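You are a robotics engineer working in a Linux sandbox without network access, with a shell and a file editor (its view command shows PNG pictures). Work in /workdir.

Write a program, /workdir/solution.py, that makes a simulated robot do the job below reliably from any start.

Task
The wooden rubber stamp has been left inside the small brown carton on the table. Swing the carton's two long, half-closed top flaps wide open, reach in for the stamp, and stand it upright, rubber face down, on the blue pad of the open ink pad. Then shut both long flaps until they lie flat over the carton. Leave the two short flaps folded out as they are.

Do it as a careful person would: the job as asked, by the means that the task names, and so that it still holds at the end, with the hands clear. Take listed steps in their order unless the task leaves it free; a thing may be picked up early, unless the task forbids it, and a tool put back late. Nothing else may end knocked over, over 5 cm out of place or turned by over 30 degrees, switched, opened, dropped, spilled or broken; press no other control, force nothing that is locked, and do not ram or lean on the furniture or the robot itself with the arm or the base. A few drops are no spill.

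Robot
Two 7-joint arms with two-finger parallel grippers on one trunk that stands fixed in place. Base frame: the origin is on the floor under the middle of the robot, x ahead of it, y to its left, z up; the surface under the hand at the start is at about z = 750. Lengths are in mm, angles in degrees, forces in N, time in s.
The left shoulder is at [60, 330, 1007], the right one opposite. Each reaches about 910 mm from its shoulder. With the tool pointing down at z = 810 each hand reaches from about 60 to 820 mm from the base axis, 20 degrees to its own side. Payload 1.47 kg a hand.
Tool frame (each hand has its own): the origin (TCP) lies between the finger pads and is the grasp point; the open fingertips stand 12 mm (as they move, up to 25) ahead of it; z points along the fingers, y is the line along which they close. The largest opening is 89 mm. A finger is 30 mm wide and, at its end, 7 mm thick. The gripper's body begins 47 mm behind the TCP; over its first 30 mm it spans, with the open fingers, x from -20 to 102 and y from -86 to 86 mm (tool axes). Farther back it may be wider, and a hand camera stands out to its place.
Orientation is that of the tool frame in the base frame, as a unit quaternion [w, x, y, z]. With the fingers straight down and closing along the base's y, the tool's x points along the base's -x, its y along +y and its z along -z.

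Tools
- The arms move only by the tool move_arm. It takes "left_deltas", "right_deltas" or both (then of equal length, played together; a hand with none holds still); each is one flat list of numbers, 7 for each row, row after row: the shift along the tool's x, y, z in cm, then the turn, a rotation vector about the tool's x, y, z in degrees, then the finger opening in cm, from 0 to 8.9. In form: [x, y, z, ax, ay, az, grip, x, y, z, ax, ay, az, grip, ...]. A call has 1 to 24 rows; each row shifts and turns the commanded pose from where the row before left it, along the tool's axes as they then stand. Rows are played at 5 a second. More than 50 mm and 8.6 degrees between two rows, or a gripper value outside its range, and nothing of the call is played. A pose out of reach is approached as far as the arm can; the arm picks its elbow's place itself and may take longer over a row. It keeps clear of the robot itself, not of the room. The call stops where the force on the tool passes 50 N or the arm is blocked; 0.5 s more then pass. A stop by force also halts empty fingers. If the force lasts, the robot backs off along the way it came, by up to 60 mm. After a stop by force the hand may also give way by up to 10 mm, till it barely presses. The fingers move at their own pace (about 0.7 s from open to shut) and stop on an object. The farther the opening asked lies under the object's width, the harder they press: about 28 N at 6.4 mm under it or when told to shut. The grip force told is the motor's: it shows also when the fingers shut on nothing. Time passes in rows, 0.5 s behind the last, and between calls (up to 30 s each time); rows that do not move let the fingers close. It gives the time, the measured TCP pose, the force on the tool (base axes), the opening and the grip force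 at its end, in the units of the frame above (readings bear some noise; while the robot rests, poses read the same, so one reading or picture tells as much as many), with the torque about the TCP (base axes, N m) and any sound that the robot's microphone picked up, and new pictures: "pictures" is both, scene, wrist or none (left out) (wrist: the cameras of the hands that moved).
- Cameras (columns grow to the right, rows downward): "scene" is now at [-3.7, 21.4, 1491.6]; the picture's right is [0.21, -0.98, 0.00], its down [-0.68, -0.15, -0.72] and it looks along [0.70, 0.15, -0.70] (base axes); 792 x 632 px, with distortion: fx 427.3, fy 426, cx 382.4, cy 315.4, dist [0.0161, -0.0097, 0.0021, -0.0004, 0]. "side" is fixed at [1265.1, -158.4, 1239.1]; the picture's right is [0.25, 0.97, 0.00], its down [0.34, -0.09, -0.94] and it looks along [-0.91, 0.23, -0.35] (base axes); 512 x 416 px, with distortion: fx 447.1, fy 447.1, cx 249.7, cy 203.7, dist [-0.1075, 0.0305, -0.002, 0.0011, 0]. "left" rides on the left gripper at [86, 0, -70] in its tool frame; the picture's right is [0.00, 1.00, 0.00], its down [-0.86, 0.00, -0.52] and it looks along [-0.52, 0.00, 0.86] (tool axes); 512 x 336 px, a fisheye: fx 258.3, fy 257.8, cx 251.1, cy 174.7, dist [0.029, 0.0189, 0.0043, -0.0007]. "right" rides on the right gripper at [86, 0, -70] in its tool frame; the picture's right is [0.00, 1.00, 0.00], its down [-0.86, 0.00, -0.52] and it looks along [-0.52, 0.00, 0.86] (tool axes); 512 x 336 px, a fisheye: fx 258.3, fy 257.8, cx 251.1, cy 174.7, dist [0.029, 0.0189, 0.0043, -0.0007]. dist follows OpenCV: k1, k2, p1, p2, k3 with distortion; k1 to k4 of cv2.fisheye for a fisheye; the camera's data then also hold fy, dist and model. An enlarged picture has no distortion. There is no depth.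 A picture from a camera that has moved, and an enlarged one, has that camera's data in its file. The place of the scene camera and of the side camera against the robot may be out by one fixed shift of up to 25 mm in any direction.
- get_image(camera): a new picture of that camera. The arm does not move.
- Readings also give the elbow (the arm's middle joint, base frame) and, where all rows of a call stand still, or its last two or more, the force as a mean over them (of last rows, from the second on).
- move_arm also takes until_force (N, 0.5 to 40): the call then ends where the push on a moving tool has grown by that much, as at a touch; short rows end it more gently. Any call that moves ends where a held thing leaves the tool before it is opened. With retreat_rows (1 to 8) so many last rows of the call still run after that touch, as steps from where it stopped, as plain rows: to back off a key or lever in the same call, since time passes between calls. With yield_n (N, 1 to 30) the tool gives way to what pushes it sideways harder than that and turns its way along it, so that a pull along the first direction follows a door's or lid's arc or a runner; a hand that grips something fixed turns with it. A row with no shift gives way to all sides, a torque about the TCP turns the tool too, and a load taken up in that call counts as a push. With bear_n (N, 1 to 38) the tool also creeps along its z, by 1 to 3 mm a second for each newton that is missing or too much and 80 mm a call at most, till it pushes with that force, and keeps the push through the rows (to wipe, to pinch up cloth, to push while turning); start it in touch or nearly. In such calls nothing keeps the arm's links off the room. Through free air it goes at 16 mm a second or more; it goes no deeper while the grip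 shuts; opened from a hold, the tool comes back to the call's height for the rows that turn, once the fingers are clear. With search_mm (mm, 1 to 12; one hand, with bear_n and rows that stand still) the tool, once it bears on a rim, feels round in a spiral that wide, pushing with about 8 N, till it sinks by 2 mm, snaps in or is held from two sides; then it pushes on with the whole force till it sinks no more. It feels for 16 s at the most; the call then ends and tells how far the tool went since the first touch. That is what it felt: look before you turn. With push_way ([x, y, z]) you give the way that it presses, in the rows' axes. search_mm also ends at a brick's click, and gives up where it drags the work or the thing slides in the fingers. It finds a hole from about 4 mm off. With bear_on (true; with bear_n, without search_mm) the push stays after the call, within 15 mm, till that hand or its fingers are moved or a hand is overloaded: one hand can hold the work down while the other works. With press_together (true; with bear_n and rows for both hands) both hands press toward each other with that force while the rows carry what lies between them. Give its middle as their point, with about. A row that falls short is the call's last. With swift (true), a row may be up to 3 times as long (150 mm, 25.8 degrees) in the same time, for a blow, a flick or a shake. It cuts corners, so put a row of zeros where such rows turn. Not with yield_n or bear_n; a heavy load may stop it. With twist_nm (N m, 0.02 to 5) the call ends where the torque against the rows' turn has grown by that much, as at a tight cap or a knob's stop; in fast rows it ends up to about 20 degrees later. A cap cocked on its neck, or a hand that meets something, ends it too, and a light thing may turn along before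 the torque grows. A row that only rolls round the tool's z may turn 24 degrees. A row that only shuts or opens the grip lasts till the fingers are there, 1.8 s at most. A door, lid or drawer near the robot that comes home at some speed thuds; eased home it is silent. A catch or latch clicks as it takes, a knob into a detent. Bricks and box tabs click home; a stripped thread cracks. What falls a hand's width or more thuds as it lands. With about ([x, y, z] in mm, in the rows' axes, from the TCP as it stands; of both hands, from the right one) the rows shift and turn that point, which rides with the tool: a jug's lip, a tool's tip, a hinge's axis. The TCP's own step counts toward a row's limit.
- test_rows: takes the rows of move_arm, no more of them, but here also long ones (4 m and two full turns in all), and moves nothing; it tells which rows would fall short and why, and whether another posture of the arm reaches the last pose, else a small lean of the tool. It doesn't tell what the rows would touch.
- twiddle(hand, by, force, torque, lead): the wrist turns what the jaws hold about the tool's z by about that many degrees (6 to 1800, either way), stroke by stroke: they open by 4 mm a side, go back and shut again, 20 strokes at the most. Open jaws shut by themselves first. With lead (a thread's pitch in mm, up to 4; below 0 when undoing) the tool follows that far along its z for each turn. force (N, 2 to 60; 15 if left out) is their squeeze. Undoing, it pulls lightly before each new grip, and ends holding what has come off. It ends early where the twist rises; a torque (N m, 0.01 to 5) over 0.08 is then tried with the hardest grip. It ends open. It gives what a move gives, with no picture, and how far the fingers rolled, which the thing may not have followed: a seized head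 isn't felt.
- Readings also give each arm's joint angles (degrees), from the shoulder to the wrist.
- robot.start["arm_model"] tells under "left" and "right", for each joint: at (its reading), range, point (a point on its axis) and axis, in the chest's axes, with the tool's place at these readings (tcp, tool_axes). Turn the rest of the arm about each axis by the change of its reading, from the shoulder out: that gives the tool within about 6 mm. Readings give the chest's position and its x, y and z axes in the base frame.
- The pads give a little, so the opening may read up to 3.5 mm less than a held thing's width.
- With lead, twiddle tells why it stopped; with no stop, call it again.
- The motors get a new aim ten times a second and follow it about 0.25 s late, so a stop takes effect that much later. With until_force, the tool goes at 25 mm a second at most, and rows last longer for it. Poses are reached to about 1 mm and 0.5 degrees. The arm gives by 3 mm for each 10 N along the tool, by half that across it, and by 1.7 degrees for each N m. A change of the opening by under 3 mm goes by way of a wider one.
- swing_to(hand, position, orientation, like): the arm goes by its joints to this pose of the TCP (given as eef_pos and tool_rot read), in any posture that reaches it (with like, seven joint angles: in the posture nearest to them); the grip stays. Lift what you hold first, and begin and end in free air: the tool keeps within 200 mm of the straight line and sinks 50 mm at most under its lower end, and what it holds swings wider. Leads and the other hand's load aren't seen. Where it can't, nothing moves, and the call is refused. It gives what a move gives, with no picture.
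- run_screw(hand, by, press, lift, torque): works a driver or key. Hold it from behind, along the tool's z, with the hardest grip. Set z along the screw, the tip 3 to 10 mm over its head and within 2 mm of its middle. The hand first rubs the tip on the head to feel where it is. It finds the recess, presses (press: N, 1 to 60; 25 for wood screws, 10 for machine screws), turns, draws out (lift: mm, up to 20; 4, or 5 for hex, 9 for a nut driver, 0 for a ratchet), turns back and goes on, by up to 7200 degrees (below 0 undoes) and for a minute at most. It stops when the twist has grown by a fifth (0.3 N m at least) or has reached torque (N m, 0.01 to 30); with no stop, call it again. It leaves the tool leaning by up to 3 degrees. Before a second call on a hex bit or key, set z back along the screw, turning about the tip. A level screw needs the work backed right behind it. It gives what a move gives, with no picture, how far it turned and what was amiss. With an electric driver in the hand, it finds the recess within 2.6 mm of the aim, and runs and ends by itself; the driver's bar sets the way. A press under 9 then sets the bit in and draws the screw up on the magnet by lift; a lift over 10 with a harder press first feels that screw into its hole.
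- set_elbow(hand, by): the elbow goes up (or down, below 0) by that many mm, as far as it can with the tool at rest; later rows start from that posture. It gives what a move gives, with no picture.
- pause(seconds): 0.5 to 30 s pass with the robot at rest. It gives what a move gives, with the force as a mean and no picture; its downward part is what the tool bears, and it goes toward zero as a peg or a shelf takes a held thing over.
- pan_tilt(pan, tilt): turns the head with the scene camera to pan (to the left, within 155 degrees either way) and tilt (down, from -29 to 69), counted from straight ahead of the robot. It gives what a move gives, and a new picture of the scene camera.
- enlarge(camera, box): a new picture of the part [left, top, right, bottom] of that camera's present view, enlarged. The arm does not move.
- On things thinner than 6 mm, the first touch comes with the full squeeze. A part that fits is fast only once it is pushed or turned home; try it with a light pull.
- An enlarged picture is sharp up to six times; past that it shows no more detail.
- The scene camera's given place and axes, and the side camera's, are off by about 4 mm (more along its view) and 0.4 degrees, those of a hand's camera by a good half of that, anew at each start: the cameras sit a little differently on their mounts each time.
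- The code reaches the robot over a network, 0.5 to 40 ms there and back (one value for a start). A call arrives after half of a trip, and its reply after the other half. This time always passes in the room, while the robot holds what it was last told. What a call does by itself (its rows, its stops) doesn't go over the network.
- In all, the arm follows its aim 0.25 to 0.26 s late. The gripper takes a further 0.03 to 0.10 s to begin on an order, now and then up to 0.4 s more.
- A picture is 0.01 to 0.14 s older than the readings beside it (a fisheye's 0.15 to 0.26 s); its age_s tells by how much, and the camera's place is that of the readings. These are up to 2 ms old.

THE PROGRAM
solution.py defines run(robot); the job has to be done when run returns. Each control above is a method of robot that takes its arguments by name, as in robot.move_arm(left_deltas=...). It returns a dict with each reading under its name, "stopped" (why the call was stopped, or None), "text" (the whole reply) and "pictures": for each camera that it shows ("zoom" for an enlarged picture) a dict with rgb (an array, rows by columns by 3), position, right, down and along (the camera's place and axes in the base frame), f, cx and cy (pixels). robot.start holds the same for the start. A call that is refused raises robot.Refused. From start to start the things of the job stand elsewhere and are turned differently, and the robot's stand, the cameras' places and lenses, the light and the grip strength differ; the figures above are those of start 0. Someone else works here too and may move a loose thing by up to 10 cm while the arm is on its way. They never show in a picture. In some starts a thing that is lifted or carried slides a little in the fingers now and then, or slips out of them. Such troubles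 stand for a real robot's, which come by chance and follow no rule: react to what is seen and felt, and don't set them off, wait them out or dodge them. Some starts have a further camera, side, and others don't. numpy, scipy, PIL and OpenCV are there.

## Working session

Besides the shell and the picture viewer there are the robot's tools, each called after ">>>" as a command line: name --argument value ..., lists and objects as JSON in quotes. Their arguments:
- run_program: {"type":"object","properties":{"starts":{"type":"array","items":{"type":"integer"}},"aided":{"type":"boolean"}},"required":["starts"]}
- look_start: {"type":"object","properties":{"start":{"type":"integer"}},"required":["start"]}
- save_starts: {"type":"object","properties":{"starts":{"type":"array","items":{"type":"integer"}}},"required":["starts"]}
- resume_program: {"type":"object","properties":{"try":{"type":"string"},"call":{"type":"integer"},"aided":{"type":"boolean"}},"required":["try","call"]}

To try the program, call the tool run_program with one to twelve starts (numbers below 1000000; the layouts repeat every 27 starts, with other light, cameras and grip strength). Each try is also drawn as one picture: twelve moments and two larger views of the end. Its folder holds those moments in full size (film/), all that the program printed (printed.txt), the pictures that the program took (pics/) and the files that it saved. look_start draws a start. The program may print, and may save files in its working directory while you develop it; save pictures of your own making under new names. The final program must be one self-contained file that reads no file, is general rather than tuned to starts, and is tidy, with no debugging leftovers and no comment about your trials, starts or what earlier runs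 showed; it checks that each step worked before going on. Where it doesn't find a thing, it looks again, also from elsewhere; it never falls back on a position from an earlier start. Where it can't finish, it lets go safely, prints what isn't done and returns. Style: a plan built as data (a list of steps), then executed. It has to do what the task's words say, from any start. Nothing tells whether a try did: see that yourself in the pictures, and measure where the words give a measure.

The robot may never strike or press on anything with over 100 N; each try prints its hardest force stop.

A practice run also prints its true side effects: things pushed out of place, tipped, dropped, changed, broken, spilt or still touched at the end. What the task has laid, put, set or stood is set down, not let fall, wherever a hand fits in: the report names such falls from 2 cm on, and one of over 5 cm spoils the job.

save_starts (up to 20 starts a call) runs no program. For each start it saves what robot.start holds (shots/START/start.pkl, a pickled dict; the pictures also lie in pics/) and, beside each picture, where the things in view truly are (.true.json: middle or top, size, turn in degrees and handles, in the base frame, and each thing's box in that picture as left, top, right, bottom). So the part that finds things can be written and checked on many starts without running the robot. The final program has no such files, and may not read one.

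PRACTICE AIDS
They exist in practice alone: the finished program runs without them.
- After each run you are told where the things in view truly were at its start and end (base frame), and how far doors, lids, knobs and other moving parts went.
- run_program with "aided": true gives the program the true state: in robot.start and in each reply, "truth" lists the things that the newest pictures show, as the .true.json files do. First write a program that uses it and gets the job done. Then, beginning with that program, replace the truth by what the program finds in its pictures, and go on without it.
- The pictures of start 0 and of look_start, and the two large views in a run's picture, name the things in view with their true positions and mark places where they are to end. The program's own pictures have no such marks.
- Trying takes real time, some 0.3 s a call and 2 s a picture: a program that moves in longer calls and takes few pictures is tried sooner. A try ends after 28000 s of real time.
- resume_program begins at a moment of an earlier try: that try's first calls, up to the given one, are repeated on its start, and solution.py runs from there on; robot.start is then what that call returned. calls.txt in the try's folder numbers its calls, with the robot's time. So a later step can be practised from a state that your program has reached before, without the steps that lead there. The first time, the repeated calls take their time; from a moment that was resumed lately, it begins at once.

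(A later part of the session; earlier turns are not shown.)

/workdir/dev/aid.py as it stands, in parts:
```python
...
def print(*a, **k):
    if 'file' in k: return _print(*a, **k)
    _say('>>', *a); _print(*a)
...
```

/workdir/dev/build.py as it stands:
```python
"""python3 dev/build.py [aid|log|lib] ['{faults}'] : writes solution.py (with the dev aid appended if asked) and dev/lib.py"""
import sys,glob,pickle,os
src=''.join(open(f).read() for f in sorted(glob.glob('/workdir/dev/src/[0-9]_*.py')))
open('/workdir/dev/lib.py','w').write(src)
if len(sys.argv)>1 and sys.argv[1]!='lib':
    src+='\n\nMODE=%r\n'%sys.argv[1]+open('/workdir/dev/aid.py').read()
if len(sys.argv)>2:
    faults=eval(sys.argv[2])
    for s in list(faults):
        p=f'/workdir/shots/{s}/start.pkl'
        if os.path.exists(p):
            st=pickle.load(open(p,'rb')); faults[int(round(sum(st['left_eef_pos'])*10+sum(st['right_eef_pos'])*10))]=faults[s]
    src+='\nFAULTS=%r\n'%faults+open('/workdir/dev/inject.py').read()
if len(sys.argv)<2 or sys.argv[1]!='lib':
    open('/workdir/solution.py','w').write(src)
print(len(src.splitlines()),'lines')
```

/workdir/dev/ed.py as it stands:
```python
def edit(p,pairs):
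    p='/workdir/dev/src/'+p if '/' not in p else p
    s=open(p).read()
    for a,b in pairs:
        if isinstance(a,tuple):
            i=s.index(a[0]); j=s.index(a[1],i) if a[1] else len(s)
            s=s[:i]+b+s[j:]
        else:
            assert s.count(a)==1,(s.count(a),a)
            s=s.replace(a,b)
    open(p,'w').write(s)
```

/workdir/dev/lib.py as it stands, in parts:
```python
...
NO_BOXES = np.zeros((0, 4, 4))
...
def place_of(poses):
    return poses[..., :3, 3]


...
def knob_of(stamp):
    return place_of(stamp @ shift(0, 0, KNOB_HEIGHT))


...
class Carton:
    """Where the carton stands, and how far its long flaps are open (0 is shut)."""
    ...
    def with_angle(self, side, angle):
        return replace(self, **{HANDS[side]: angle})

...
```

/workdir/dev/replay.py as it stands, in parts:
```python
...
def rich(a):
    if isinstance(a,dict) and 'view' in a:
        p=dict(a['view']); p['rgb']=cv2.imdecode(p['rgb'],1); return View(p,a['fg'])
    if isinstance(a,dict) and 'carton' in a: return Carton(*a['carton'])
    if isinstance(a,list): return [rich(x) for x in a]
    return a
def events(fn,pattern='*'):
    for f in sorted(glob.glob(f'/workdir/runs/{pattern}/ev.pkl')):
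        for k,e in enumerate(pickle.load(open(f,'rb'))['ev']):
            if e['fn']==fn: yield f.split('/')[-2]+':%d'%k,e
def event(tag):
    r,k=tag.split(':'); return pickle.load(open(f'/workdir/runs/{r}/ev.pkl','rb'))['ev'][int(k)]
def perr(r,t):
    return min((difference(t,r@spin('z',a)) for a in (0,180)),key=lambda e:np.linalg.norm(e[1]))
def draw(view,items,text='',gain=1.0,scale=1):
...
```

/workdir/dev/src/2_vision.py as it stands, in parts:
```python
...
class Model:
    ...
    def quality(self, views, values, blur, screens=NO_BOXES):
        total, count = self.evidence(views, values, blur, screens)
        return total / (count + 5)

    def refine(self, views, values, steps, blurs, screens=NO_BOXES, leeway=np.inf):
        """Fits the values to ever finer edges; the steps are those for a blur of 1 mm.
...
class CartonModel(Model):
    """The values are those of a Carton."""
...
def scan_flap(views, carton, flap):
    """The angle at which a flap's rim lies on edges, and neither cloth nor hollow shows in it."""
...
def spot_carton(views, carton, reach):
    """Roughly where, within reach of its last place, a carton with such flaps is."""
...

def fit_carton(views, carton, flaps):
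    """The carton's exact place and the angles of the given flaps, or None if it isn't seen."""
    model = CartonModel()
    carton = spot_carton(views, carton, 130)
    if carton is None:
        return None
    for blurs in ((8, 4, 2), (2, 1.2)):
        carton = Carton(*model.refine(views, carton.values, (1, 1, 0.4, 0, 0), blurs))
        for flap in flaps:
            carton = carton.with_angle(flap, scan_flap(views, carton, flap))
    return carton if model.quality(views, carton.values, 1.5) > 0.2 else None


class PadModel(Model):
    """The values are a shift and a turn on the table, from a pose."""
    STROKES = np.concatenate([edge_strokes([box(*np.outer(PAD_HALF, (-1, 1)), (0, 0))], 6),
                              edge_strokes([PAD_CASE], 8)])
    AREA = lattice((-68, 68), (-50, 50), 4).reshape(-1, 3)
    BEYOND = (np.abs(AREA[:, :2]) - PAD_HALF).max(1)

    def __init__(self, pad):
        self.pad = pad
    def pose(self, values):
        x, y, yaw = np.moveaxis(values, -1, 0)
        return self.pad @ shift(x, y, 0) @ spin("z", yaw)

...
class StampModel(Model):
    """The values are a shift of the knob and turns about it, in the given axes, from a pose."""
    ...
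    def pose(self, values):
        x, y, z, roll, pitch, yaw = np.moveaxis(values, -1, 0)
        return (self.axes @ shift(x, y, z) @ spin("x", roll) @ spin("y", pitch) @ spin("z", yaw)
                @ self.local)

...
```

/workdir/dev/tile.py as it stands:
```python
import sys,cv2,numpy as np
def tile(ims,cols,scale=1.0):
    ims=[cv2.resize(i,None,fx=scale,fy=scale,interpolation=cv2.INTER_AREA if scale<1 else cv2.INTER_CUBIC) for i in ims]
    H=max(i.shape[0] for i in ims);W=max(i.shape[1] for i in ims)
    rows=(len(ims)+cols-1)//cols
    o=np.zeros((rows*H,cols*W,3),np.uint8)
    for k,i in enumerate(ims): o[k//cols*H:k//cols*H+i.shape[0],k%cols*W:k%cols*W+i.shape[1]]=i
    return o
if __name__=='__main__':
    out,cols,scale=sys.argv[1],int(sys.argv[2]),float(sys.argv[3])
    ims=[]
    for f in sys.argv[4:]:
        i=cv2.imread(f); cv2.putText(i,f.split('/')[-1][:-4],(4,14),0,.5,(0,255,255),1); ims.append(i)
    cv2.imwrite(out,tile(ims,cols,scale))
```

```bash
cd /workdir; python3 dev/build.py lib; grep -n "fit_carton 28" -B22 -A8 runs/017_start2/log.txt | cut -c1-210; grep -n "no free way" -B10 runs/017_start4/log.txt | cut -c1-210
```

```text
1632 lines
76-  104 178s move_ l [ 644  -24 1115] h-30 t56 w88.6 F1.0 J [ 88  19 -60 106  50  11 -36] e1276 
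77-  find_stamp 20 err [  70.5 -144.9  137.8] [-28.4  -9.9  85.9] q0.23 r125 3.7s
78-  107 184s move_ l [ 403  -76 1092] h-29 t31 w88.6 F0.5 J [ 152   37 -114  118   36   50   -4] e1252 
79-  find_stamp 21 err [-168.8 -155.4  142.4] [  9.3 -46.  -76. ] q0.30 r125 3.2s
80-  110 189s move_ l [ 358  -47 1140] h-30 t42 w88.6 F1.4 J [ 166   52 -128  129   44   47   -8] e1213 
81-  find_stamp 22 err [ -66.9 -277.8  144. ] [-90.7 107.1  -6.1] q0.24 r125 3.0s
82-  113 195s move_ l [ 503  299 1096] h0 t31 w88.6 F0.4 J [ 136   40 -142  134   35   51  -22] e1259 
83-  114 199s swing l [ 503  299 1096] h0 t31 w88.6 F0.2 J [ 10 -30  -4 136  -7  43  10] e1284 
84-  116 201s move_ r [ 503 -301 1095] h0 t31 w88.8 F0.3 J [  1 -30   3 136  -1  43   4] e1289 
85-  120 204s move_ r [ 230 -336 1076] h0 t30 w88.8 F0.5 J [  1 -96  -1 160  -2  85   0] e1030 
86-  find_stamp 23 err [-363.8 -366.6   19.8] [-56.4  25.6 -71.4] q0.21 r70 1.3s
87-  123 209s move_ r [ 261 -378  956] h90 t31 w88.8 F1.4 J [ 38 -89 -58 153 -30  94 -71] e1042 
88-  find_stamp 24 err [-466.6 -457.6   -1. ] [  1.  -26.4   0.2] q0.17 r70 1.3s
89-  126 213s move_ l [592 139 943] h-29 t42 w88.6 F0.6 J [ 46   5 -22 131  67   5 -70] e1296 
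90-  find_stamp 25 err [ 1.4 -1.6 -1. ] [ 1.   0.4 -0. ] q0.34 r70 2.0s
91-  fit_pad 26 err None  0.3s
92-  129 218s move_ l [ 477  261 1010] h-29 t31 w88.6 F1.0 J [ 24 -31 -18 149   6  32 -28] e1281 
93-  fit_pad 27 err [ 1.7 -2.7  0. ] [0.  0.  0.3]  0.3s
94-  131 227s move_ r [ 261 -378  956] h90 t31 w0.3 F1.1 J [ 38 -89 -58 153 -30  94 -71] e1042 
95-  133 230s move_ r [ 575 -338  920] h75 t54 w0.3 F0.5 J [ 90 -84 -89 117 -37  56 -64] e1038 
96-  134 231s move_ l [ 477  261 1010] h-29 t31 w0.0 F0.8 J [ 24 -31 -18 149   6  32 -28] e1281 
97-  136 234s move_ l [571 154 917] h-74 t54 w0.0 F0.6 J [ 116  -32 -106  128   45   31 -109] e1250 
98:  fit_carton 28 err (array([39.3, -1.4, -0.2, -1.4, -1. ]), array([600. , -90. ,   0. , 165.4, 166. ]))  1.1s
99->> stand the stamp on the ink pad: the carton has moved
100-  140 238s move_ l [603 126 953] h-30 t31 w0.0 F0.5 J [ 156   -8 -136  126    3   18  -14] e1291 
101-  141 240s move_ l [603 126 952] h-30 t31 w88.9 F0.5 J [ 156   -8 -136  126    3   18  -14] e1295 
102-  find_stamp 29 err [-0.8 -2.3 -1. ] [ 1.  -1.8  0. ] q0.36 r100 2.2s
103-  fit_pad 30 err [ 1.6 -2.8  0. ] [0.  0.  2.4]  0.3s
104-  144 250s move_ r [ 608 -338  918] h75 t55 w0.3 F0.7 J [ 96 -84 -90 110 -36  56 -65] e1035 
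105-  145 252s move_ l [603 127 952] h-30 t31 w0.1 F0.8 J [ 156   -8 -136  126    3   18  -14] e1295 
106-  147 254s move_ l [611 155 919] h-74 t54 w0.1 F0.7 J [ 118  -48 -105  121   16   27  -89] e1196 
174-  246 514s move_ l [636 458 954] h30 t31 w87.9 F1.1 J [-41   9  30 121 -34  25  46] e1287 
175-  find_stamp 55 err [  24.3  458.3 -128.7] [64.5 57.7 69. ] q0.20 r70 1.3s
176-  249 517s move_ l [ 638  455 1077] h30 t30 w88.9 F0.9 J [-41   1  32 109 -17  42  31] e1300 
177-  find_stamp 56 err [  29.8  457.8 -128.7] [66.5 54.5 66.1] q0.25 r70 1.4s
178-  252 521s move_ l [659 280 955] h0 t31 w88.3 F0.8 J [-36  12  42 120 -27  21  25] e1286 
179-  find_stamp 57 err [ 115.6  215.7 -143.7] [-7.5 -6.5 88.5] q0.20 r70 1.5s
180-  255 525s move_ l [ 660  274 1076] h0 t31 w88.7 F0.7 J [-39   3  46 109  -9  38  12] e1296 
181-  find_stamp 58 err [ 116.8  215.5 -143.7] [-7.5 -6.5 87.4] q0.24 r70 1.5s
182-  258 530s move_ l [ 296   26 1013] h0 t31 w88.3 F1.6 J [ -3 -57  56 144  28  54  34] e1191 
183-  find_stamp 59 err [-316.8  -77.1 -107.9] [  5.3 102.9  -4.1] q0.19 r70 1.7s
184:>> stand the stamp on the ink pad: there is no free way for the hand
```

```bash
cd /workdir/dev; cat > t_ev.py <<'E'
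from replay import *
e=event(sys.argv[1]); views,c,fl=rich(e['args']); r=rich(e['result']); t=rich(e['truth'])
print(c,r,t)
m=CartonModel()
sp=spot_carton(views,c,130); print('spot',sp)
for v,n in ((c,'given'),(r,'res'),(t,'truth')):
    if v: print(n,m.quality(views,v.values,1.5))
ims=[draw(v,[(m,t.values,(0,255,0),NO_BOXES)]+([(m,r.values,(0,0,255),NO_BOXES)] if r else []),scale=1.5) for v in views]
cv2.imwrite('t.png',np.hstack(ims))
E
python3 t_ev.py 017_start2:28
```

```text
Carton(x=np.float64(601.2800000000001), y=np.float64(-91.12), yaw=np.float64(0.12800000000000006), left=np.float64(164.0), right=np.float64(165.0)) Carton(x=np.float64(639.2800000000003), y=np.float64(-91.44), yaw=np.float64(-0.15999999999999964), left=np.float64(164.0), right=np.float64(165.0)) Carton(x=np.float64(600.0), y=np.float64(-90.0), yaw=np.float64(0.0), left=np.float64(165.4), right=np.float64(166.0))
spot Carton(x=np.float64(631.2800000000001), y=np.float64(-91.12), yaw=np.float64(0.12800000000000006), left=np.float64(164.0), right=np.float64(165.0))
given 0.49930913727799336
res 0.32762891934313576
truth 0.4684371384526645
```

View /workdir/dev/t.png

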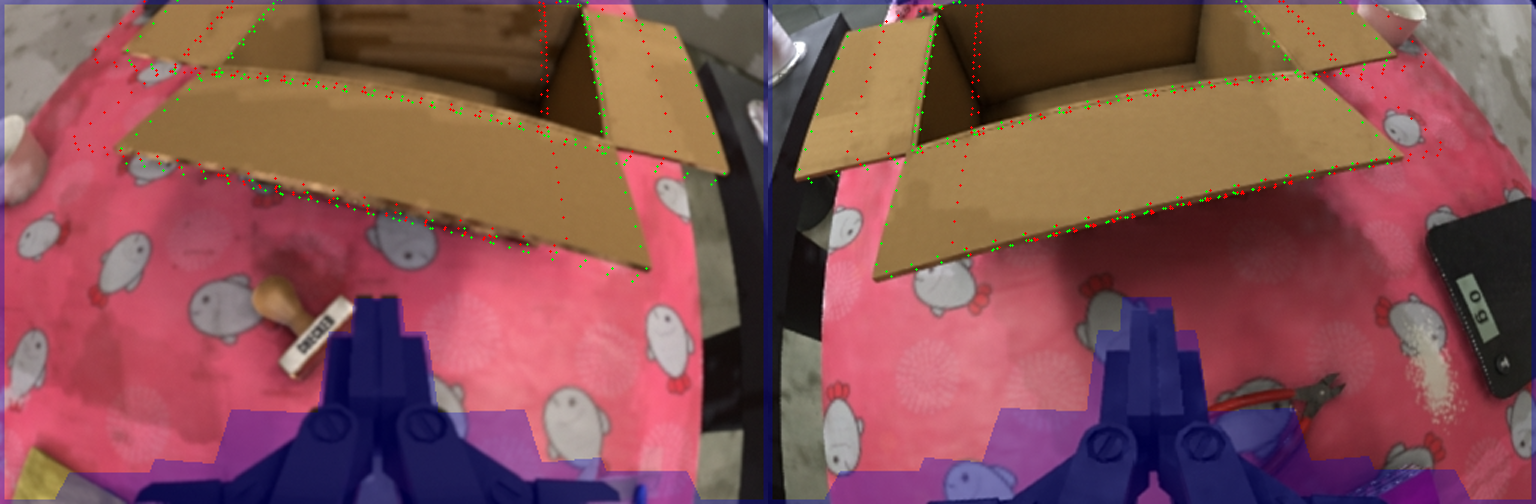

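```bash
cd /workdir/dev; python3 - <<'E'
from ed import edit
edit('2_vision.py',[(('def fit_carton(','class PadModel'),'''def fit_carton(views, carton, flaps):
    """The carton's exact place and the angles of the given flaps, or None if it isn't seen."""
    model, steps = CartonModel(), (1, 1, 0.4, 0, 0)

    def with_flaps(values):
        fitted = Carton(*values)
        for flap in flaps:
            fitted = fitted.with_angle(flap, scan_flap(views, fitted, flap))
        return fitted

    spotted = spot_carton(views, carton, 130)
    if spotted is None:
        return None
    leads = np.array([model.refine(views, lead.values, steps, (8, 4, 2))
                      for lead in (carton, spotted)])
    carton = with_flaps(leads[model.quality(views, leads, 2).argmax()])
    carton = with_flaps(model.refine(views, carton.values, steps, (2, 1.2)))
    return carton if model.quality(views, carton.values, 1.5) > 0.2 else None


''')])
E
python3 build.py lib; cat t_fit.py t_feas.py t_held.py
```

```text
1639 lines
from replay import *
fn=sys.argv[1]; pat=sys.argv[2] if len(sys.argv)>2 else '*'
lim=float(sys.argv[3]) if len(sys.argv)>3 else 0
errs=[]
for tag,e in events(fn,pat):
    a=rich(e['args']); t=rich(e['truth'])
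    if t is None: continue
    r=getattr(lib,fn)(*a)
    if r is None: print(tag,None); continue
    if fn=='fit_carton': d=r.values-t.values
    else:
        o,w=perr(r,t); d=np.r_[o,w]
    errs.append(d)
    if np.abs(d).max()>lim: print(tag,d)
errs=np.array(errs); print(len(errs),'mean',errs.mean(0),'sd',errs.std(0),'max',np.abs(errs).max(0))
from t_start import *
rng=np.random.default_rng(1)
def desc(t):
    a=t[:3,2]; return 'h%d t%d%s'%(heading_of(t[:3,0]+a),np.degrees(np.arccos(-a[2])),'' if t[2,0]>=0 else 'b')
def chain_(route,stamp):
    out=[]
    for k in range(4):
        side,tool,way=route.take(stamp)
        stamp,way2=route.put(side,np.linalg.inv(tool)@stamp)
        if stamp[2,3]>760 and stamp[2,2]>.9 and within(pad,place_of(stamp)[None],PAD_HALF).all(): return k+1
    return 9
def overlaps(stamp,boxes,m=0):
    a=np.repeat(stamp@STAMP_BOXES,len(boxes),0); b=np.tile(boxes,(3,1,1)); return separation(a,b).min()<m
print(len(HOLDS))
mode=sys.argv[1]
for s in list(map(int,sys.argv[2:])):
    cams,carton,pad=load(s)
    views=[v for k,v in cams.first.items() if k!='side']
    hm=HeightMap(); hm.carve(views,carton,pad); carton=replace(carton,left=167,right=167)
    room=Room(np.concatenate([carton.boxes,[pad@PAD_CASE]]),hm)
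    t=time.time(); route=Route(pad,hm.free_spots(carton,pad),room); route.take(carton.frame@shift(0,0,4)@spin("z",-90)); t1=time.time(); route.detours
    print(s,'pad',pad[:2,3],'spot',np.array(route.spots).tolist(),'t %.1f %.1f'%(t1-t,time.time()-t1),'onward',np.isfinite(route.detours[1]).reshape(3,8,3).sum(1).tolist(),flush=True)
    for name,post in POSTURES.items():
        res=[];bad=[]
        while len(res)<25:
            if mode=='in': p=carton.frame@shift(rng.normal(0,30),rng.normal(0,22),4)
            elif mode=='any': p=carton.frame@shift(rng.uniform(-100,100),rng.uniform(-70,70),4)
            else:
                u=rng.uniform(0,1); c=np.array([carton.x,carton.y])*(1-u)+u*pad[:2,3]+rng.normal(0,35,2); p=shift(*c,TABLE)
                if within(carton.frame,place_of(p)[None],CARTON_HALF).all(): continue
            st=p@spin('z',rng.uniform(0,360))@post; st=moved(st,(place_of(p)-middle_of(st))*(1,1,0))
            if overlaps(st,np.concatenate([carton.boxes[1:],[pad@PAD_CASE]])): continue
            try: res.append(chain_(route,st))
            except Snag as e: res.append(0); l=np.linalg.inv(carton.frame)@st; bad.append('(%d %d h%d)'%(*knob_of(l)[:2],heading_of(l[:3,2])))
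        print('  ',name,np.bincount(res,minlength=5)[:10],' '.join(bad[:12]),flush=True)
from replay import *
EV=[(tag,rich(e['args']),e['truth']) for tag,e in events('fit_held_stamp','01[123]*')]
def fit(views,stamp,tool,lee,blurs):
    m=StampModel(stamp,tool); v=m.refine(views,np.zeros(6),(1,.5,1,1.5,1.5,1.5),blurs,leeway=np.array(lee))
    return m.pose(v*(1,0,1,1,1,1)),m.quality(views,v,.7)
for lee,blurs in (([4,5,4,2,7,5],(2.5,1.4,.7)),([3,5,3,1.5,4,3],(2.5,1.4,.7)),([3,5,3,1.5,5,3],(4,2.5,1.4,.7))):
  for pert in ((0,0,0,0,0,0),(0,0,0,0,12,0),(4,0,4,0,-12,0)):
    R=[]
    for tag,a,t in EV[::2]+EV[1::6]:
        views,_,tool=a; s=StampModel(t,tool).pose(np.array(pert,float))
        r,q=fit(views,s,tool,lee,blurs); o,w=perr(r,t); R.append((np.linalg.norm(o),np.linalg.norm(w[:2]),q))
    R=np.array(R); print(lee,pert,'pos',np.percentile(R[:,0],(50,90,100)),'tilt',np.percentile(R[:,1],(50,90,100)),'q %.2f'%R[:,2].min(),flush=True)
```

```bash
cd /workdir/dev; (timeout 550 python3 t_fit.py fit_carton '01[467]*' 5 > /tmp/a.txt 2>&1 &) ; cat > t_held.py <<'E'
from replay import *
EV=[(tag,rich(e['args']),e['truth']) for tag,e in events('fit_held_stamp','01[123467]*') if e['truth'] is not None]
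print(len(EV))
def fit(views,stamp,tool,lee,blurs):
    m=StampModel(stamp,tool); v=m.refine(views,np.zeros(6),(1,.5,1,1.5,1.5,1.5),blurs,leeway=np.array(lee))
    return m.pose(v*(1,0,1,1,1,1)),m.quality(views,v,.7)
for lee,blurs in (([4,5,4,2,7,5],(2.5,1.4,.7)),):
  for pert in ((0,0,0,0,0,0),(0,0,0,0,12,0),(4,0,4,0,-12,0)):
    R=[]
    for tag,a,t in EV:
        views,_,tool=a
        if np.linalg.norm(knob_of(t)-place_of(tool))>25: continue
        s=StampModel(t,tool).pose(np.array(pert,float))
        r,q=fit(views,s,tool,lee,blurs); o,w=perr(r,t); R.append((np.linalg.norm(o),np.linalg.norm(w[:2]),q))
        if R[-1][0]>5 or R[-1][1]>5 or q<0.3: print('  ',tag,o,w,'%.2f'%q)
    R=np.array(R); print(len(R),lee,pert,'pos',np.percentile(R[:,0],(50,90,100)),'tilt',np.percentile(R[:,1],(50,90,100)),'q %.2f %.2f'%(R[:,2].min(),np.median(R[:,2])),flush=True)
E
timeout 550 python3 t_held.py; sleep 60; cat /tmp/a.txt
```

```text
63
   011_start20:10 [ 0.9 -1.6  4.8] [-0.5  0.7  1.1] 0.66
   011_start20:11 [4.2 0.8 3.6] [ 1.1 -0.3  0.9] 0.58
   013_start107:10 [ 0.4 -1.3  5. ] [-0.4 -1.3 -0.8] 0.58
   013_start250007:11 [ 0.8 -0.1  5.5] [-0.1 -0.1 -0.3] 0.58
   016_start2:10 [ 3.4 -1.5 -2. ] [ 4.8 -1.6  2.5] 0.48
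   016_start5:21 [ 8.3  1.1 -0.9] [ 0.6 -1.9  1.5] 0.47
   017_start0:46 [ 2.4  0.4 -4.5] [0.9 0.3 1.6] 0.66
   017_start3:15 [1.9 3.7 3.3] [ 0.5 -1.1  1.8] 0.59
63 [4, 5, 4, 2, 7, 5] (0, 0, 0, 0, 0, 0) pos [2.9 4.9 8.5] tilt [1.4 2.8 5.1] q 0.36 0.58
   011_start15:14 [ 7.7 -7.7 -0.2] [  3.2 -13.9   1.5] 0.41
   011_start3:11 [ 2.2 -6.6  0.7] [ 0.4 -8.4 -0.5] 0.56
   011_start9:14 [ 1.6  0.6 -5. ] [ 2.6 -1.2 -2.2] 0.61
   012_start73421:13 [21.8  0.7  4.3] [17.5  0.3 -1.9] 0.48
   013_start107:10 [ 0.6  0.4 -3.7] [5.6 0.4 0.9] 0.54
   013_start143:10 [ 4.8 -0.4 -2.2] [ 7.  -0.6  2.5] 0.45
   013_start143:11 [19.6  1.6  9.6] [17.7  0.9 -0.4] 0.51
   013_start204:17 [ 1.6 -4.4 -3.6] [ 1.4 -5.6 -0.8] 0.52
   013_start250007:12 [ 8.9 17.8  1.7] [14.4 -1.7  0.1] 0.53
   013_start305:11 [20.1 -1.2  1.1] [15.9 -0.9  1.5] 0.44
   013_start440:11 [25.3  2.7  6.4] [26.6  2.5 -0.7] 0.47
   013_start612345:10 [16.2  0.4  6.8] [17.3  0.6 -1.2] 0.29
   013_start612345:11 [  4.8 -17.2   4.9] [18.7 -1.4 -0.5] 0.44
   016_start2:10 [ 8.2  0.6 -0. ] [8.7 0.6 0.5] 0.40
   016_start4:10 [ 2.5  1.8 -4.4] [ 5.3  2.  -1.6] 0.52
   016_start5:15 [7.2 3.8 4.7] [10.6 -9.9  1.5] 0.32
   016_start5:21 [9.3 0.9 1. ] [ 3.8 -5.3  2.2] 0.38
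   017_start0:33 [-1.2  0.5 10.8] [10.   1.1  2.5] 0.51
   017_start0:39 [ -2.8  -0.8 -14.6] [-15.9   1.5   0.8] 0.40
   017_start0:40 [ 7.9  6.7 -0.4] [-11.5   1.    1.4] 0.45
   017_start0:45 [ 0.8 -1.4 -6. ] [0.8 0.8 1. ] 0.67
   017_start0:46 [15.5  7.7 -1.2] [-3.  13.7  3.4] 0.54
   017_start2:10 [ 7.8  0.6 -1.5] [9.3 0.6 0.4] 0.35
   017_start2:41 [  0.8  -4.6 -16.9] [15.2 -4.4  2.3] 0.56
   017_start3:15 [ 2.5  2.4 -3. ] [ 5.   0.8 -0.3] 0.53
   017_start3:22 [ 11.  -13.4   1.7] [  4.6 -15.3  -3.6] 0.48
63 [4, 5, 4, 2, 7, 5] (0, 0, 0, 0, 12, 0) pos [ 3.8 17.6 26.2] tilt [ 2.9 16.  26.7] q 0.29 0.53
   011_start15:10 [-3.3  1.9 -0.5] [-7.5  2.  -0.2] 0.46
   011_start15:14 [-5.3 -0.  -1. ] [-5.1  5.4  1.8] 0.47
   011_start15:15 [-3.4  3.4 -0.5] [-3.6  7.3  2. ] 0.43
   011_start20:10 [-0.5  1.7 -5.5] [-5.4 10.3  1. ] 0.55
   011_start20:11 [-0.2  0.2 -5.3] [-5.4  9.8  0.1] 0.53
   011_start3:10 [ 1.5  8.4 -5. ] [ 1.5 13.7  0.2] 0.29
   011_start3:11 [-0.4  3.2 -0.1] [ 0.3  9.9 -1.8] 0.50
   011_start9:10 [-1.5  1.1 -1. ] [-7.6  1.1  0.1] 0.42
   011_start9:11 [-2.3  1.8 -2.8] [-7.4  2.7 -1.2] 0.49
   012_start31337:11 [-2.5  0.1 -1. ] [-8.7 -0.  -0.6] 0.40
   012_start31337:12 [ 0.9 -0.7 -1.7] [-5.8  0.7 -0.3] 0.44
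   012_start73421:12 [-3.1 -0.7  1.8] [-9.5 -0.5  0.8] 0.39
   012_start888810:11 [-2.6  0.5 -1.7] [-8.1  0.6  0.1] 0.38
   012_start888810:12 [-0.7 -1.7 -3.1] [-6.8 -1.5  2.1] 0.46
   013_start107:10 [-1.1  1.4 -1.3] [-6.4  1.3 -1.3] 0.44
   013_start143:10 [-1.3  0.2 -0.4] [-8.3  0.2 -0.8] 0.44
   013_start143:11 [ 1.5  2.1 -0.6] [-4.8  2.1 -4. ] 0.48
   013_start204:11 [-1.6 -3.2 -1.3] [-5.3 -2.   1.9] 0.60
   013_start204:16 [ 1.1 -0.8 -1.8] [-0.6  5.3  0.3] 0.47
   013_start204:17 [-2.3 -2.  -3. ] [-3.6  4.3  0.5] 0.45
   013_start250007:11 [-1.9  1.9 -0.9] [-7.2  1.9  0. ] 0.49
   013_start250007:12 [ 0.3 -1.2 -3.8] [-5.3 -0.7 -0.5] 0.60
   013_start305:10 [-4.2 -1.2  0.3] [-8.3 -1.1  1.8] 0.42
   013_start305:11 [-2.9  0.3 -1.6] [-8.8  0.3 -1.2] 0.49
   013_start4106:11 [-5.1  2.4 -4.3] [-7.   3.5  0.5] 0.43
   013_start4106:12 [ 0.8 -0.  -5.8] [-6.5  4.3 -2.2] 0.43
   013_start440:10 [-2.5 -1.5 -1.3] [-7.6 -1.5  0.8] 0.43
   013_start440:11 [-1.   1.3  0.4] [-6.6  1.3 -0.4] 0.43
   013_start612345:10 [-4.5  0.5 -0.5] [-8.7  0.5  0.4] 0.47
   013_start612345:11 [-1.   1.1 -0.9] [-7.4 -0.5  1.1] 0.37
   016_start1:10 [-5.3 -1.5  0.6] [-12.1  -1.6  -0.4] 0.32
   016_start2:10 [-4.9  0.8 -1.2] [-11.5   0.8   0.1] 0.25
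   016_start4:10 [-1.3  2.  -0.4] [-8.9  2.  -0.5] 0.41
   016_start5:14 [-0.6  1.8 -4.9] [-6.5  6.4 -1.7] 0.49
   016_start5:20 [-0.1  1.9 -0.7] [-5.9  6.8  0.3] 0.49
   016_start5:21 [-0.2  0.6 -4.6] [-6.9  6.1 -2.6] 0.49
   017_start0:10 [0.2 1.  1.7] [-5.1  1.  -0.8] 0.52
   017_start0:32 [  1.8  -0.6 -15.7] [-18.4  -0.7  -5.6] 0.40
   017_start0:33 [  1.9  -0.5 -16. ] [-16.6  -1.4  -5. ] 0.43
   017_start0:39 [-4.1 -2.3  3.1] [11.2  1.3 -0.3] 0.33
   017_start2:10 [-1.4 -0.6 -0.6] [-9.  -0.6  1.5] 0.41
   017_start3:10 [ 1.7  8.7 -5.2] [ 1.4 14.1 -1.3] 0.45
   017_start3:14 [-2.3 -1.2 -1.3] [-11.9  -6.8  -0.3] 0.52
   017_start3:15 [ 0.3  0.8 -2. ] [-5.7 -3.3  2.1] 0.48
   017_start3:21 [-4.   2.5  2.4] [-1.1 10.3 -0.1] 0.49
   017_start3:22 [-1.   2.7 -2.5] [ 0.1 11.4 -0.8] 0.43
   017_start4:10 [-0.1  0.2 -0.7] [-5.9  0.2 -0.6] 0.45
   017_start9:14 [  4.7  -2.7 -11.2] [-13.5   0.   -3.9] 0.39
63 [4, 5, 4, 2, 7, 5] (4, 0, 4, 0, -12, 0) pos [ 3.3  5.9 16.2] tilt [ 7.7 12.1 18.5] q 0.25 0.46
99 mean [ 1.2  0.5 -0.1  0.  -0.4] sd [1.6 1.6 0.2 1.5 1.8] max [4.5 3.6 0.6 3.9 4.3]
```

```bash
cd /workdir; for d in runs/01[4-7]*; do echo "$d"; grep -E "knob\[|left the tool" $d/log.txt | sed -E 's/ J \[[^]]*\] e[0-9]+//' | cut -c1-150 | head -9; done 2>/dev/null | head -120
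```

```text
runs/014_start123456
runs/014_start15555
  70 108s move_ l [653 -36 967] h-88 t15 w0.0 F1.6 stopped in row 1 (left hand): the held thing left the tool; the commanded pose is now the 
>> stand the stamp on the ink pad: stopped in row 1 (left hand): the held thing left the tool; the commanded pose is now the measured one
runs/014_start345678
runs/014_start420420
runs/014_start52011
runs/014_start700009
runs/014_start700035
runs/014_start90014
runs/014_start9020
runs/014_start999999
runs/015_start90014
runs/016_start0
  66 105s move_ l [648 -90 816] h0 t29 w52.0 F0.5  knob[-1.4  0.5  6.2] ax[ 50.   0. -87.] tilt 0
  67 106s move_ l [648 -89 816] h0 t30 w30.7 F0.7  knob[-1.   0.7  6.3] ax[ 51.   0. -86.] tilt 0
  68 108s move_ l [648 -91 966] h0 t29 w30.7 F0.6  knob[-0.5 -0.3  6.3] ax[ 54.  -0. -84.] tilt 1
  70 111s move_ l [648 -82 994] h-1 t30 w30.7 F0.9  knob[-1.4  0.4  6.6] ax[ 50.   0. -87.] tilt 0
  71 112s move_ l [648 -81 996] h-1 t54 w30.7 F0.9  knob[-1.5  0.6  6.4] ax[ 47.   2. -88.] tilt 24
runs/016_start1
  66 102s move_ l [597 -40 816] h0 t30 w51.7 F0.3  knob[-0.5 -0.5  6.9] ax[ 50.   0. -86.] tilt 0
  67 103s move_ l [596 -40 817] h0 t29 w30.9 F0.9  knob[-0.8 -0.1  7.5] ax[ 50.   0. -87.] tilt 0
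  68 105s move_ l [597 -41 965] h0 t30 w30.9 F0.3  knob[-0.9  0.1  7.2] ax[ 50.   0. -86.] tilt 0
  70 108s move_ l [626  63 994] h-9 t30 w30.9 F0.7  knob[-0.8 -0.1  7.4] ax[ 50.   1. -86.] tilt 1
runs/016_start2
  66 102s move_ l [601 -92 814] h0 t29 w51.9 F1.2  knob[-3.4 -1.6  3. ] ax[ 50.   0. -87.] tilt 0
  67 103s move_ l [601 -91 814] h0 t29 w30.3 F0.8  knob[-3.5 -0.4  3.2] ax[ 50.   0. -87.] tilt 0
  68 105s move_ l [598 -92 965] h0 t30 w30.3 F1.0  knob[-3.7  0.   2.9] ax[ 50.  -0. -86.] tilt 0
  70 109s move_ l [530 164 996] h-18 t34 w30.3 F0.7  knob[-3.6  0.4  3.5] ax[ 53.   2. -85.] tilt 5
  71 111s move_ l [530 163 997] h-18 t4 w30.3 F0.8  knob[-3.8  0.   3.4] ax[ 50.   1. -87.] tilt 25
runs/016_start4
  66 104s move_ l [649 -87 816] h0 t30 w52.0 F0.5  knob[-1.9  0.9  5.5] ax[ 50.   0. -86.] tilt 0
  67 105s move_ l [649 -87 816] h0 t30 w30.4 F0.7  knob[-2.  -0.3  5.8] ax[ 50.   0. -86.] tilt 0
  68 107s move_ l [648 -89 965] h0 t30 w30.4 F1.2  knob[-2.4  0.   5.4] ax[ 50.  -0. -86.] tilt 0
  70 111s move_ l [625 219 995] h6 t29 w30.4 F1.1  knob[-2.   0.3  5.3] ax[ 49.   4. -87.] tilt 1
  71 113s move_ l [623 219 995] h6 t59 w30.4 F1.1  knob[-1.8 -0.2  5.7] ax[ 51.  -2. -86.] tilt 29
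  85 138s move_ l [524 225 782] h-38 t28 w52.0 F0.3  knob[-7.5  2.1 14.5] ax[-88.  -4. -47.] tilt 89
  86 139s move_ l [524 225 782] h-38 t28 w31.0 F0.7  knob[-6.6  0.1 15.1] ax[-85.  -7. -52.] tilt 89
  87 141s move_ l [524 225 935] h-38 t28 w31.0 F1.4  knob[-6.9 -0.4 15.1] ax[-88. -10. -47.] tilt 89
  90 148s move_ l [606 214 974] h2 t60 w31.0 F1.0  knob[-6.7  0.5 15.6] ax[-87.  -3. -49.] tilt 2
runs/016_start5
  84 126s move_ l [652 -36 816] h-39 t14 w52.1 F0.6  knob[0.2 4.4 6. ] ax[ 26.   0. -97.] tilt 0
  85 127s move_ l [652 -35 816] h-39 t15 w30.4 F0.9  knob[1.4 0.1 5.3] ax[ 30.  -4. -95.] tilt 3
  86 129s move_ l [648 -35 967] h-39 t15 w30.4 F0.5  knob[1.7 0.1 6.3] ax[ 30.  -3. -95.] tilt 3
  89 134s move_ l [672 439 978] h33 t15 w30.4 F0.5  knob[2.4 0.2 5.7] ax[ 33.  -3. -94.] tilt 2
  90 139s move_ l [670 438 874] h34 t15 w30.4 F1.1  knob[2.2 0.5 5.8] ax[ 30.   1. -95.] tilt 2
  92 143s move_ l [670 440 978] h33 t15 w30.4 F0.7  knob[2.6 0.1 6.4] ax[ 33.  -3. -94.] tilt 2
  94 145s move_ l [637 419 949] h30 t31 w30.4 F1.2  knob[1.8 0.3 6. ] ax[ 27.  -4. -96.] tilt 14
  97 148s move_ l [ 638  421 1070] h29 t31 w30.4 F1.0  knob[2.3 0.2 5.8] ax[ 32.  -1. -95.] tilt 14
  100 150s move_ l [ 501  302 1096] h0 t30 w30.4 F0.6  knob[ 2.4 -0.   6.5] ax[ 33.  -5. -94.] tilt 14
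runs/017_start0
  66 109s move_ l [648 -89 816] h0 t30 w47.9 F1.0  knob[-1.5  0.8  6. ] ax[ 50.  -0. -87.] tilt 0
  67 110s move_ l [648 -89 816] h0 t30 w30.4 F0.4  knob[-1.6  0.7  6.2] ax[ 50.  -0. -87.] tilt 0
  68 113s move_ l [647 -89 965] h0 t30 w30.4 F0.2  knob[-1.5  0.2  6.3] ax[ 50.  -0. -87.] tilt 0
  70 115s move_ l [647 -79 994] h-1 t30 w30.4 F1.4  knob[-2.  -0.2  6.1] ax[ 50.  -0. -86.] tilt 0
  71 117s move_ l [646 -79 995] h-1 t55 w30.4 F0.7  knob[-0.9 -0.3  6.1] ax[ 53.  -3. -85.] tilt 25
  159 366s move_ r [573 -98 786] h0 t11 w48.3 F1.2  knob[ 2.1 -4.4 15.4] ax[-94.  28.  18.] tilt 89
  160 367s move_ r [573 -98 786] h0 t11 w29.8 F0.5  knob[ 3.  -0.3 15.4] ax[-95.  28.  14.] tilt 89
  161 370s move_ r [573 -92 935] h0 t10 w29.8 F0.2  knob[ 2.7 -0.2 15.5] ax[-94.  28.  18.] tilt 89
  164 375s move_ r [ 480 -582  938] h25 t10 w29.8 F0.4  knob[ 2.7 -0.3 15.5] ax[-93.  31.  18.] tilt 89
runs/017_start1
  66 105s move_ l [597 -40 816] h0 t30 w47.2 F1.4  knob[-0.1  0.3  6.9] ax[ 50.  -0. -87.] tilt 0
  67 106s move_ l [597 -40 817] h0 t30 w30.0 F0.8  knob[0.1 0.3 6.6] ax[ 50.   1. -87.] tilt 0
  68 108s move_ l [597 -42 964] h-1 t30 w0.1 F0.9 stopped in row 8 (left hand): the held thing left the tool; the commanded pose is now the 
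runs/017_start2
  66 106s move_ l [601 -92 816] h0 t29 w47.9 F0.9  knob[-3.5 -2.1  4.5] ax[ 50.  -0. -87.] tilt 0
  67 107s move_ l [601 -92 816] h0 t29 w30.5 F0.4  knob[-3.3 -0.4  4.4] ax[ 50.   0. -87.] tilt 1
  68 109s move_ l [599 -91 965] h0 t30 w30.5 F0.4  knob[-3.2 -0.4  3.9] ax[ 46.  -0. -89.] tilt 1
  70 112s move_ l [529 164 994] h-20 t34 w30.5 F0.8  knob[-2.8  0.   3.5] ax[ 48.   4. -87.] tilt 5
  71 114s move_ l [530 164 995] h-20 t4 w30.5 F1.2  knob[-3.6 -0.2  4. ] ax[ 49.   0. -87.] tilt 26
  180 341s move_ l [662 100 782] h-11 t20 w47.6 F0.8  knob[-4.2  1.7 15.7] ax[90. 27. 35.] tilt 89
  181 342s move_ l [662  99 783] h-11 t21 w30.6 F0.6  knob[-5.  -0.1 15.9] ax[93. 22. 31.] tilt 89
  182 344s move_ l [661  96 933] h-11 t20 w30.6 F1.0  knob[-5.1  0.7 15.6] ax[90. 26. 34.] tilt 90
  188 355s move_ l [321 -53 936] h-74 t23 w30.6 F0.6  knob[-5.3  0.3 15.3] ax[93. 22. 30.] tilt 87
runs/017_start3
  66 105s move_ l [650 -34 815] h-90 t15 w47.6 F0.4  knob[2.4 0.3 6.2] ax[ 26.  -0. -97.] tilt 0
  67 106s move_ l [650 -34 816] h-90 t14 w31.4 F1.4  knob[2.5 0.2 6.5] ax[ 26.   0. -97.] tilt 1
  68 108s move_ l [651 -35 966] h-90 t15 w31.4 F0.7  knob[2.3 0.1 6.4] ax[ 21.   0. -98.] tilt 1
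  70 111s move_ l [652 -26 996] h-90 t15 w31.4 F0.7  knob[ 3.1 -0.2  5.8] ax[ 26.   0. -96.] tilt 1
  71 112s move_ l [649 -25 994] h-90 t3 w31.4 F0.9  knob[3.2 0.4 6.7] ax[ 26.   0. -97.] tilt 12
  87 162s move_ r [648 -27 815] h31 t15 w48.0 F1.0  knob[-1.9  0.6  4.5] ax[ 26.   1. -97.] tilt 0
  88 163s move_ r [648 -27 815] h31 t15 w30.3 F0.7  knob[-1.4 -0.2  4.7] ax[ 26.   1. -96.] tilt 0
  89 165s move_ r [648 -26 966] h31 t14 w30.3 F0.4  knob[-2.3 -0.4  5.4] ax[ 26.  -0. -97.] tilt 1
  92 169s move_ r [370  -3 967] h76 t16 w30.3 F1.4  knob[-2.4  0.1  4.6] ax[ 22.  -0. -98.] tilt 2
runs/017_start4
  66 107s move_ l [649 -88 815] h0 t29 w47.5 F0.5  knob[-1.4  2.   5.1] ax[ 50.   0. -87.] tilt 0
  67 108s move_ l [649 -88 815] h0 t29 w30.4 F0.5  knob[-1.5 -0.1  5.2] ax[ 50.   0. -87.] tilt 0
  68 110s move_ l [648 -90 966] h0 t30 w30.4 F1.2  knob[-2.  -0.4  5.2] ax[ 50.  -0. -86.] tilt 0
  70 114s move_ l [634  78 996] h4 t33 w30.4 F1.1  knob[-1.6  0.6  5.4] ax[ 50.   4. -86.] tilt 3
  71 115s move_ l [631  80 995] h4 t58 w30.4 F0.1  knob[-1.6 -0.2  5.4] ax[ 50.   1. -86.] tilt 28
runs/017_start9
  66 121s move_ l [598 -40 815] h-1 t30 w48.0 F0.7  knob[-1.4  0.3  5.4] ax[ 50.  -0. -86.] tilt 0
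  67 122s move_ l [598 -40 815] h-1 t30 w30.4 F1.3  knob[-1.4  0.5  5.3] ax[ 50.  -0. -86.] tilt 0
  68 124s move_ l [598 -39 957] h-1 t30 w0.1 F1.3 stopped in row 8 (left hand): the held thing left the tool; the commanded pose is now the 
  83 170s move_ l [535 -26 785] h-30 t11 w48.2 F0.9  knob[ 0.3 -0.6 15.5] ax[-95.  26.  19.] tilt 89
  84 171s move_ l [535 -26 785] h-30 t11 w30.6 F0.4  knob[-0.4 -0.2 15.8] ax[-94.  28.  19.] tilt 89
  85 173s move_ l [534 -26 936] h-29 t11 w30.6 F1.1  knob[-0.1  0.1 16.3] ax[-95.  26.  18.] tilt 90
  87 176s move_ l [537  15 966] h-38 t10 w30.6 F1.3  knob[ 0.4  0.4 16.3] ax[-93.  31.  18.] tilt 90
  88 178s move_ l [538  15 966] h-38 t19 w30.6 F0.4  knob[ 0.2  0.2 15.6] ax[-95.  29.  14.] tilt 118
```

```bash
cd /workdir/dev; cat > t_held.py <<'E'
from replay import *
EV=[(tag,rich(e['args']),e['truth']) for tag,e in events('fit_held_stamp','01[123467]*') if e['truth'] is not None]
EV=[x for x in EV if np.linalg.norm(knob_of(x[2])-place_of(x[1][2]))<25]
def fit(views,stamp,tool,lee,blurs,pit,pen):
    m=StampModel(stamp,tool); lee=np.array(lee); out=[]
    for p in pit:
        v=m.refine(views,np.array([0,0,0,0,p,0.]),(1,.5,1,1.5,1.5,1.5),blurs,leeway=lee)
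        out.append((m.quality(views,v,.7)-pen*((v/lee)**2).sum(),v))
    q,v=max(out,key=lambda x:x[0])
    return m.pose(v*(1,0,1,1,1,1)),q
cfg=[([4,5,4,2,12,5],(2.5,1.4,.7),(0,-14,14),0.01),([4,5,4,2,7,5],(1.4,.7),(0,-8,8,-16,16),0.005)][int(sys.argv[1])]
for pert in ((0,0,0,0,0,0),(0,0,0,0,12,0),(4,0,4,0,-12,0),(0,0,-7,0,0,0)):
    R=[]
    for tag,a,t in EV:
        views,_,tool=a
        s=StampModel(t,tool).pose(np.array(pert,float))
        r,q=fit(views,s,tool,*cfg); o,w=perr(r,t); R.append((np.linalg.norm(o),np.linalg.norm(w[:2]),q))
    R=np.array(R); print(len(R),cfg,pert,'pos',np.percentile(R[:,0],(50,90,100)),'tilt',np.percentile(R[:,1],(50,90,100)),'q %.2f %.2f'%(R[:,2].min(),np.median(R[:,2])),flush=True)
E
(timeout 570 python3 t_held.py 0 > /tmp/a.txt 2>&1 &) ; timeout 570 python3 t_held.py 1; sleep 5; cat /tmp/a.txt
```

```text
63 ([4, 5, 4, 2, 7, 5], (1.4, 0.7), (0, -8, 8, -16, 16), 0.005) (0, 0, 0, 0, 0, 0) pos [2.9 4.7 5.7] tilt [1.4 2.6 5.2] q 0.43 0.59
63 ([4, 5, 4, 2, 12, 5], (2.5, 1.4, 0.7), (0, -14, 14), 0.01) (0, 0, 0, 0, 0, 0) pos [3.  4.8 6. ] tilt [1.5 3.3 6.2] q 0.39 0.59
63 ([4, 5, 4, 2, 12, 5], (2.5, 1.4, 0.7), (0, -14, 14), 0.01) (0, 0, 0, 0, 12, 0) pos [3.1 4.9 6.1] tilt [1.5 3.8 4.9] q 0.35 0.57
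```

```bash
cd /workdir/dev; cat > t_held.py <<'E'
from replay import *
EV=[(tag,rich(e['args']),e['truth']) for tag,e in events('fit_held_stamp','01[123467]*') if e['truth'] is not None]
EV=[x for x in EV if np.linalg.norm(knob_of(x[2])-place_of(x[1][2]))<25]
def fit(views,stamp,tool,lee,blurs,b0,pen):
    m=StampModel(stamp,tool); lee=np.array(lee)
    tr=np.array(list(product((-4,0,4),(-1.5,0,1.5),(-4,0,4),[0],range(-18,19,2),[0])),float)
    v=tr[(m.quality(views,tr,b0)-pen*((tr/lee)**2).sum(-1)).argmax()]
    v=m.refine(views,v,(1,.5,1,1.5,1.5,1.5),blurs,leeway=lee)
    return m.pose(v*(1,0,1,1,1,1)),m.quality(views,v,.7)
cfg=[([4,5,4,2,12,5],(1.4,.7),1.4,0.01),([4,5,4,2,12,5],(2,1.2,.7),1.0,0.01)][int(sys.argv[1])]
for pert in ((0,0,0,0,0,0),(0,0,0,0,12,0),(4,0,4,0,-12,0),(0,0,-7,0,0,0)):
    R=[];t0=time.time()
    for tag,a,t in EV:
        views,_,tool=a
        s=StampModel(t,tool).pose(np.array(pert,float))
        r,q=fit(views,s,tool,*cfg); o,w=perr(r,t); R.append((np.linalg.norm(o),np.linalg.norm(w[:2]),q))
    R=np.array(R); print(len(R),cfg,pert,'pos',np.percentile(R[:,0],(50,90,100)),'tilt',np.percentile(R[:,1],(50,90,100)),'q %.2f %.2f'%(R[:,2].min(),np.median(R[:,2])),'%.1fs'%((time.time()-t0)/len(R)),flush=True)
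E
export OMP_NUM_THREADS=1 OPENBLAS_NUM_THREADS=1; (timeout 570 python3 t_held.py 0 > /tmp/a.txt 2>&1 &) ; timeout 570 python3 t_held.py 1; sleep 5; cat /tmp/a.txt
```

```text
63 ([4, 5, 4, 2, 12, 5], (2, 1.2, 0.7), 1.0, 0.01) (0, 0, 0, 0, 0, 0) pos [3.  4.5 5.9] tilt [1.8 3.5 6.4] q 0.42 0.58 1.7s
63 ([4, 5, 4, 2, 12, 5], (2, 1.2, 0.7), 1.0, 0.01) (0, 0, 0, 0, 12, 0) pos [3.1 4.2 5.2] tilt [1.7 4.1 5. ] q 0.41 0.59 1.2s
63 ([4, 5, 4, 2, 12, 5], (2, 1.2, 0.7), 1.0, 0.01) (4, 0, 4, 0, -12, 0) pos [ 3.1  6.9 25.7] tilt [ 2.5  9.4 27.7] q 0.39 0.55 1.2s
63 ([4, 5, 4, 2, 12, 5], (2, 1.2, 0.7), 1.0, 0.01) (0, 0, -7, 0, 0, 0) pos [ 4.   6.1 10.8] tilt [ 1.7  3.7 15.5] q 0.30 0.58 1.3s
63 ([4, 5, 4, 2, 12, 5], (1.4, 0.7), 1.4, 0.01) (0, 0, 0, 0, 0, 0) pos [2.8 4.7 9.7] tilt [ 1.4  3.3 14.4] q 0.39 0.60 1.3s
63 ([4, 5, 4, 2, 12, 5], (1.4, 0.7), 1.4, 0.01) (0, 0, 0, 0, 12, 0) pos [ 3.   4.5 26.4] tilt [ 1.7  3.8 23.2] q 0.37 0.60 1.0s
63 ([4, 5, 4, 2, 12, 5], (1.4, 0.7), 1.4, 0.01) (4, 0, 4, 0, -12, 0) pos [ 3.1  5.7 25.1] tilt [ 2.3  7.6 26.4] q 0.32 0.56 0.9s
63 ([4, 5, 4, 2, 12, 5], (1.4, 0.7), 1.4, 0.01) (0, 0, -7, 0, 0, 0) pos [ 3.8  5.5 10.5] tilt [ 1.5  3.5 10.7] q 0.30 0.59 0.9s
```

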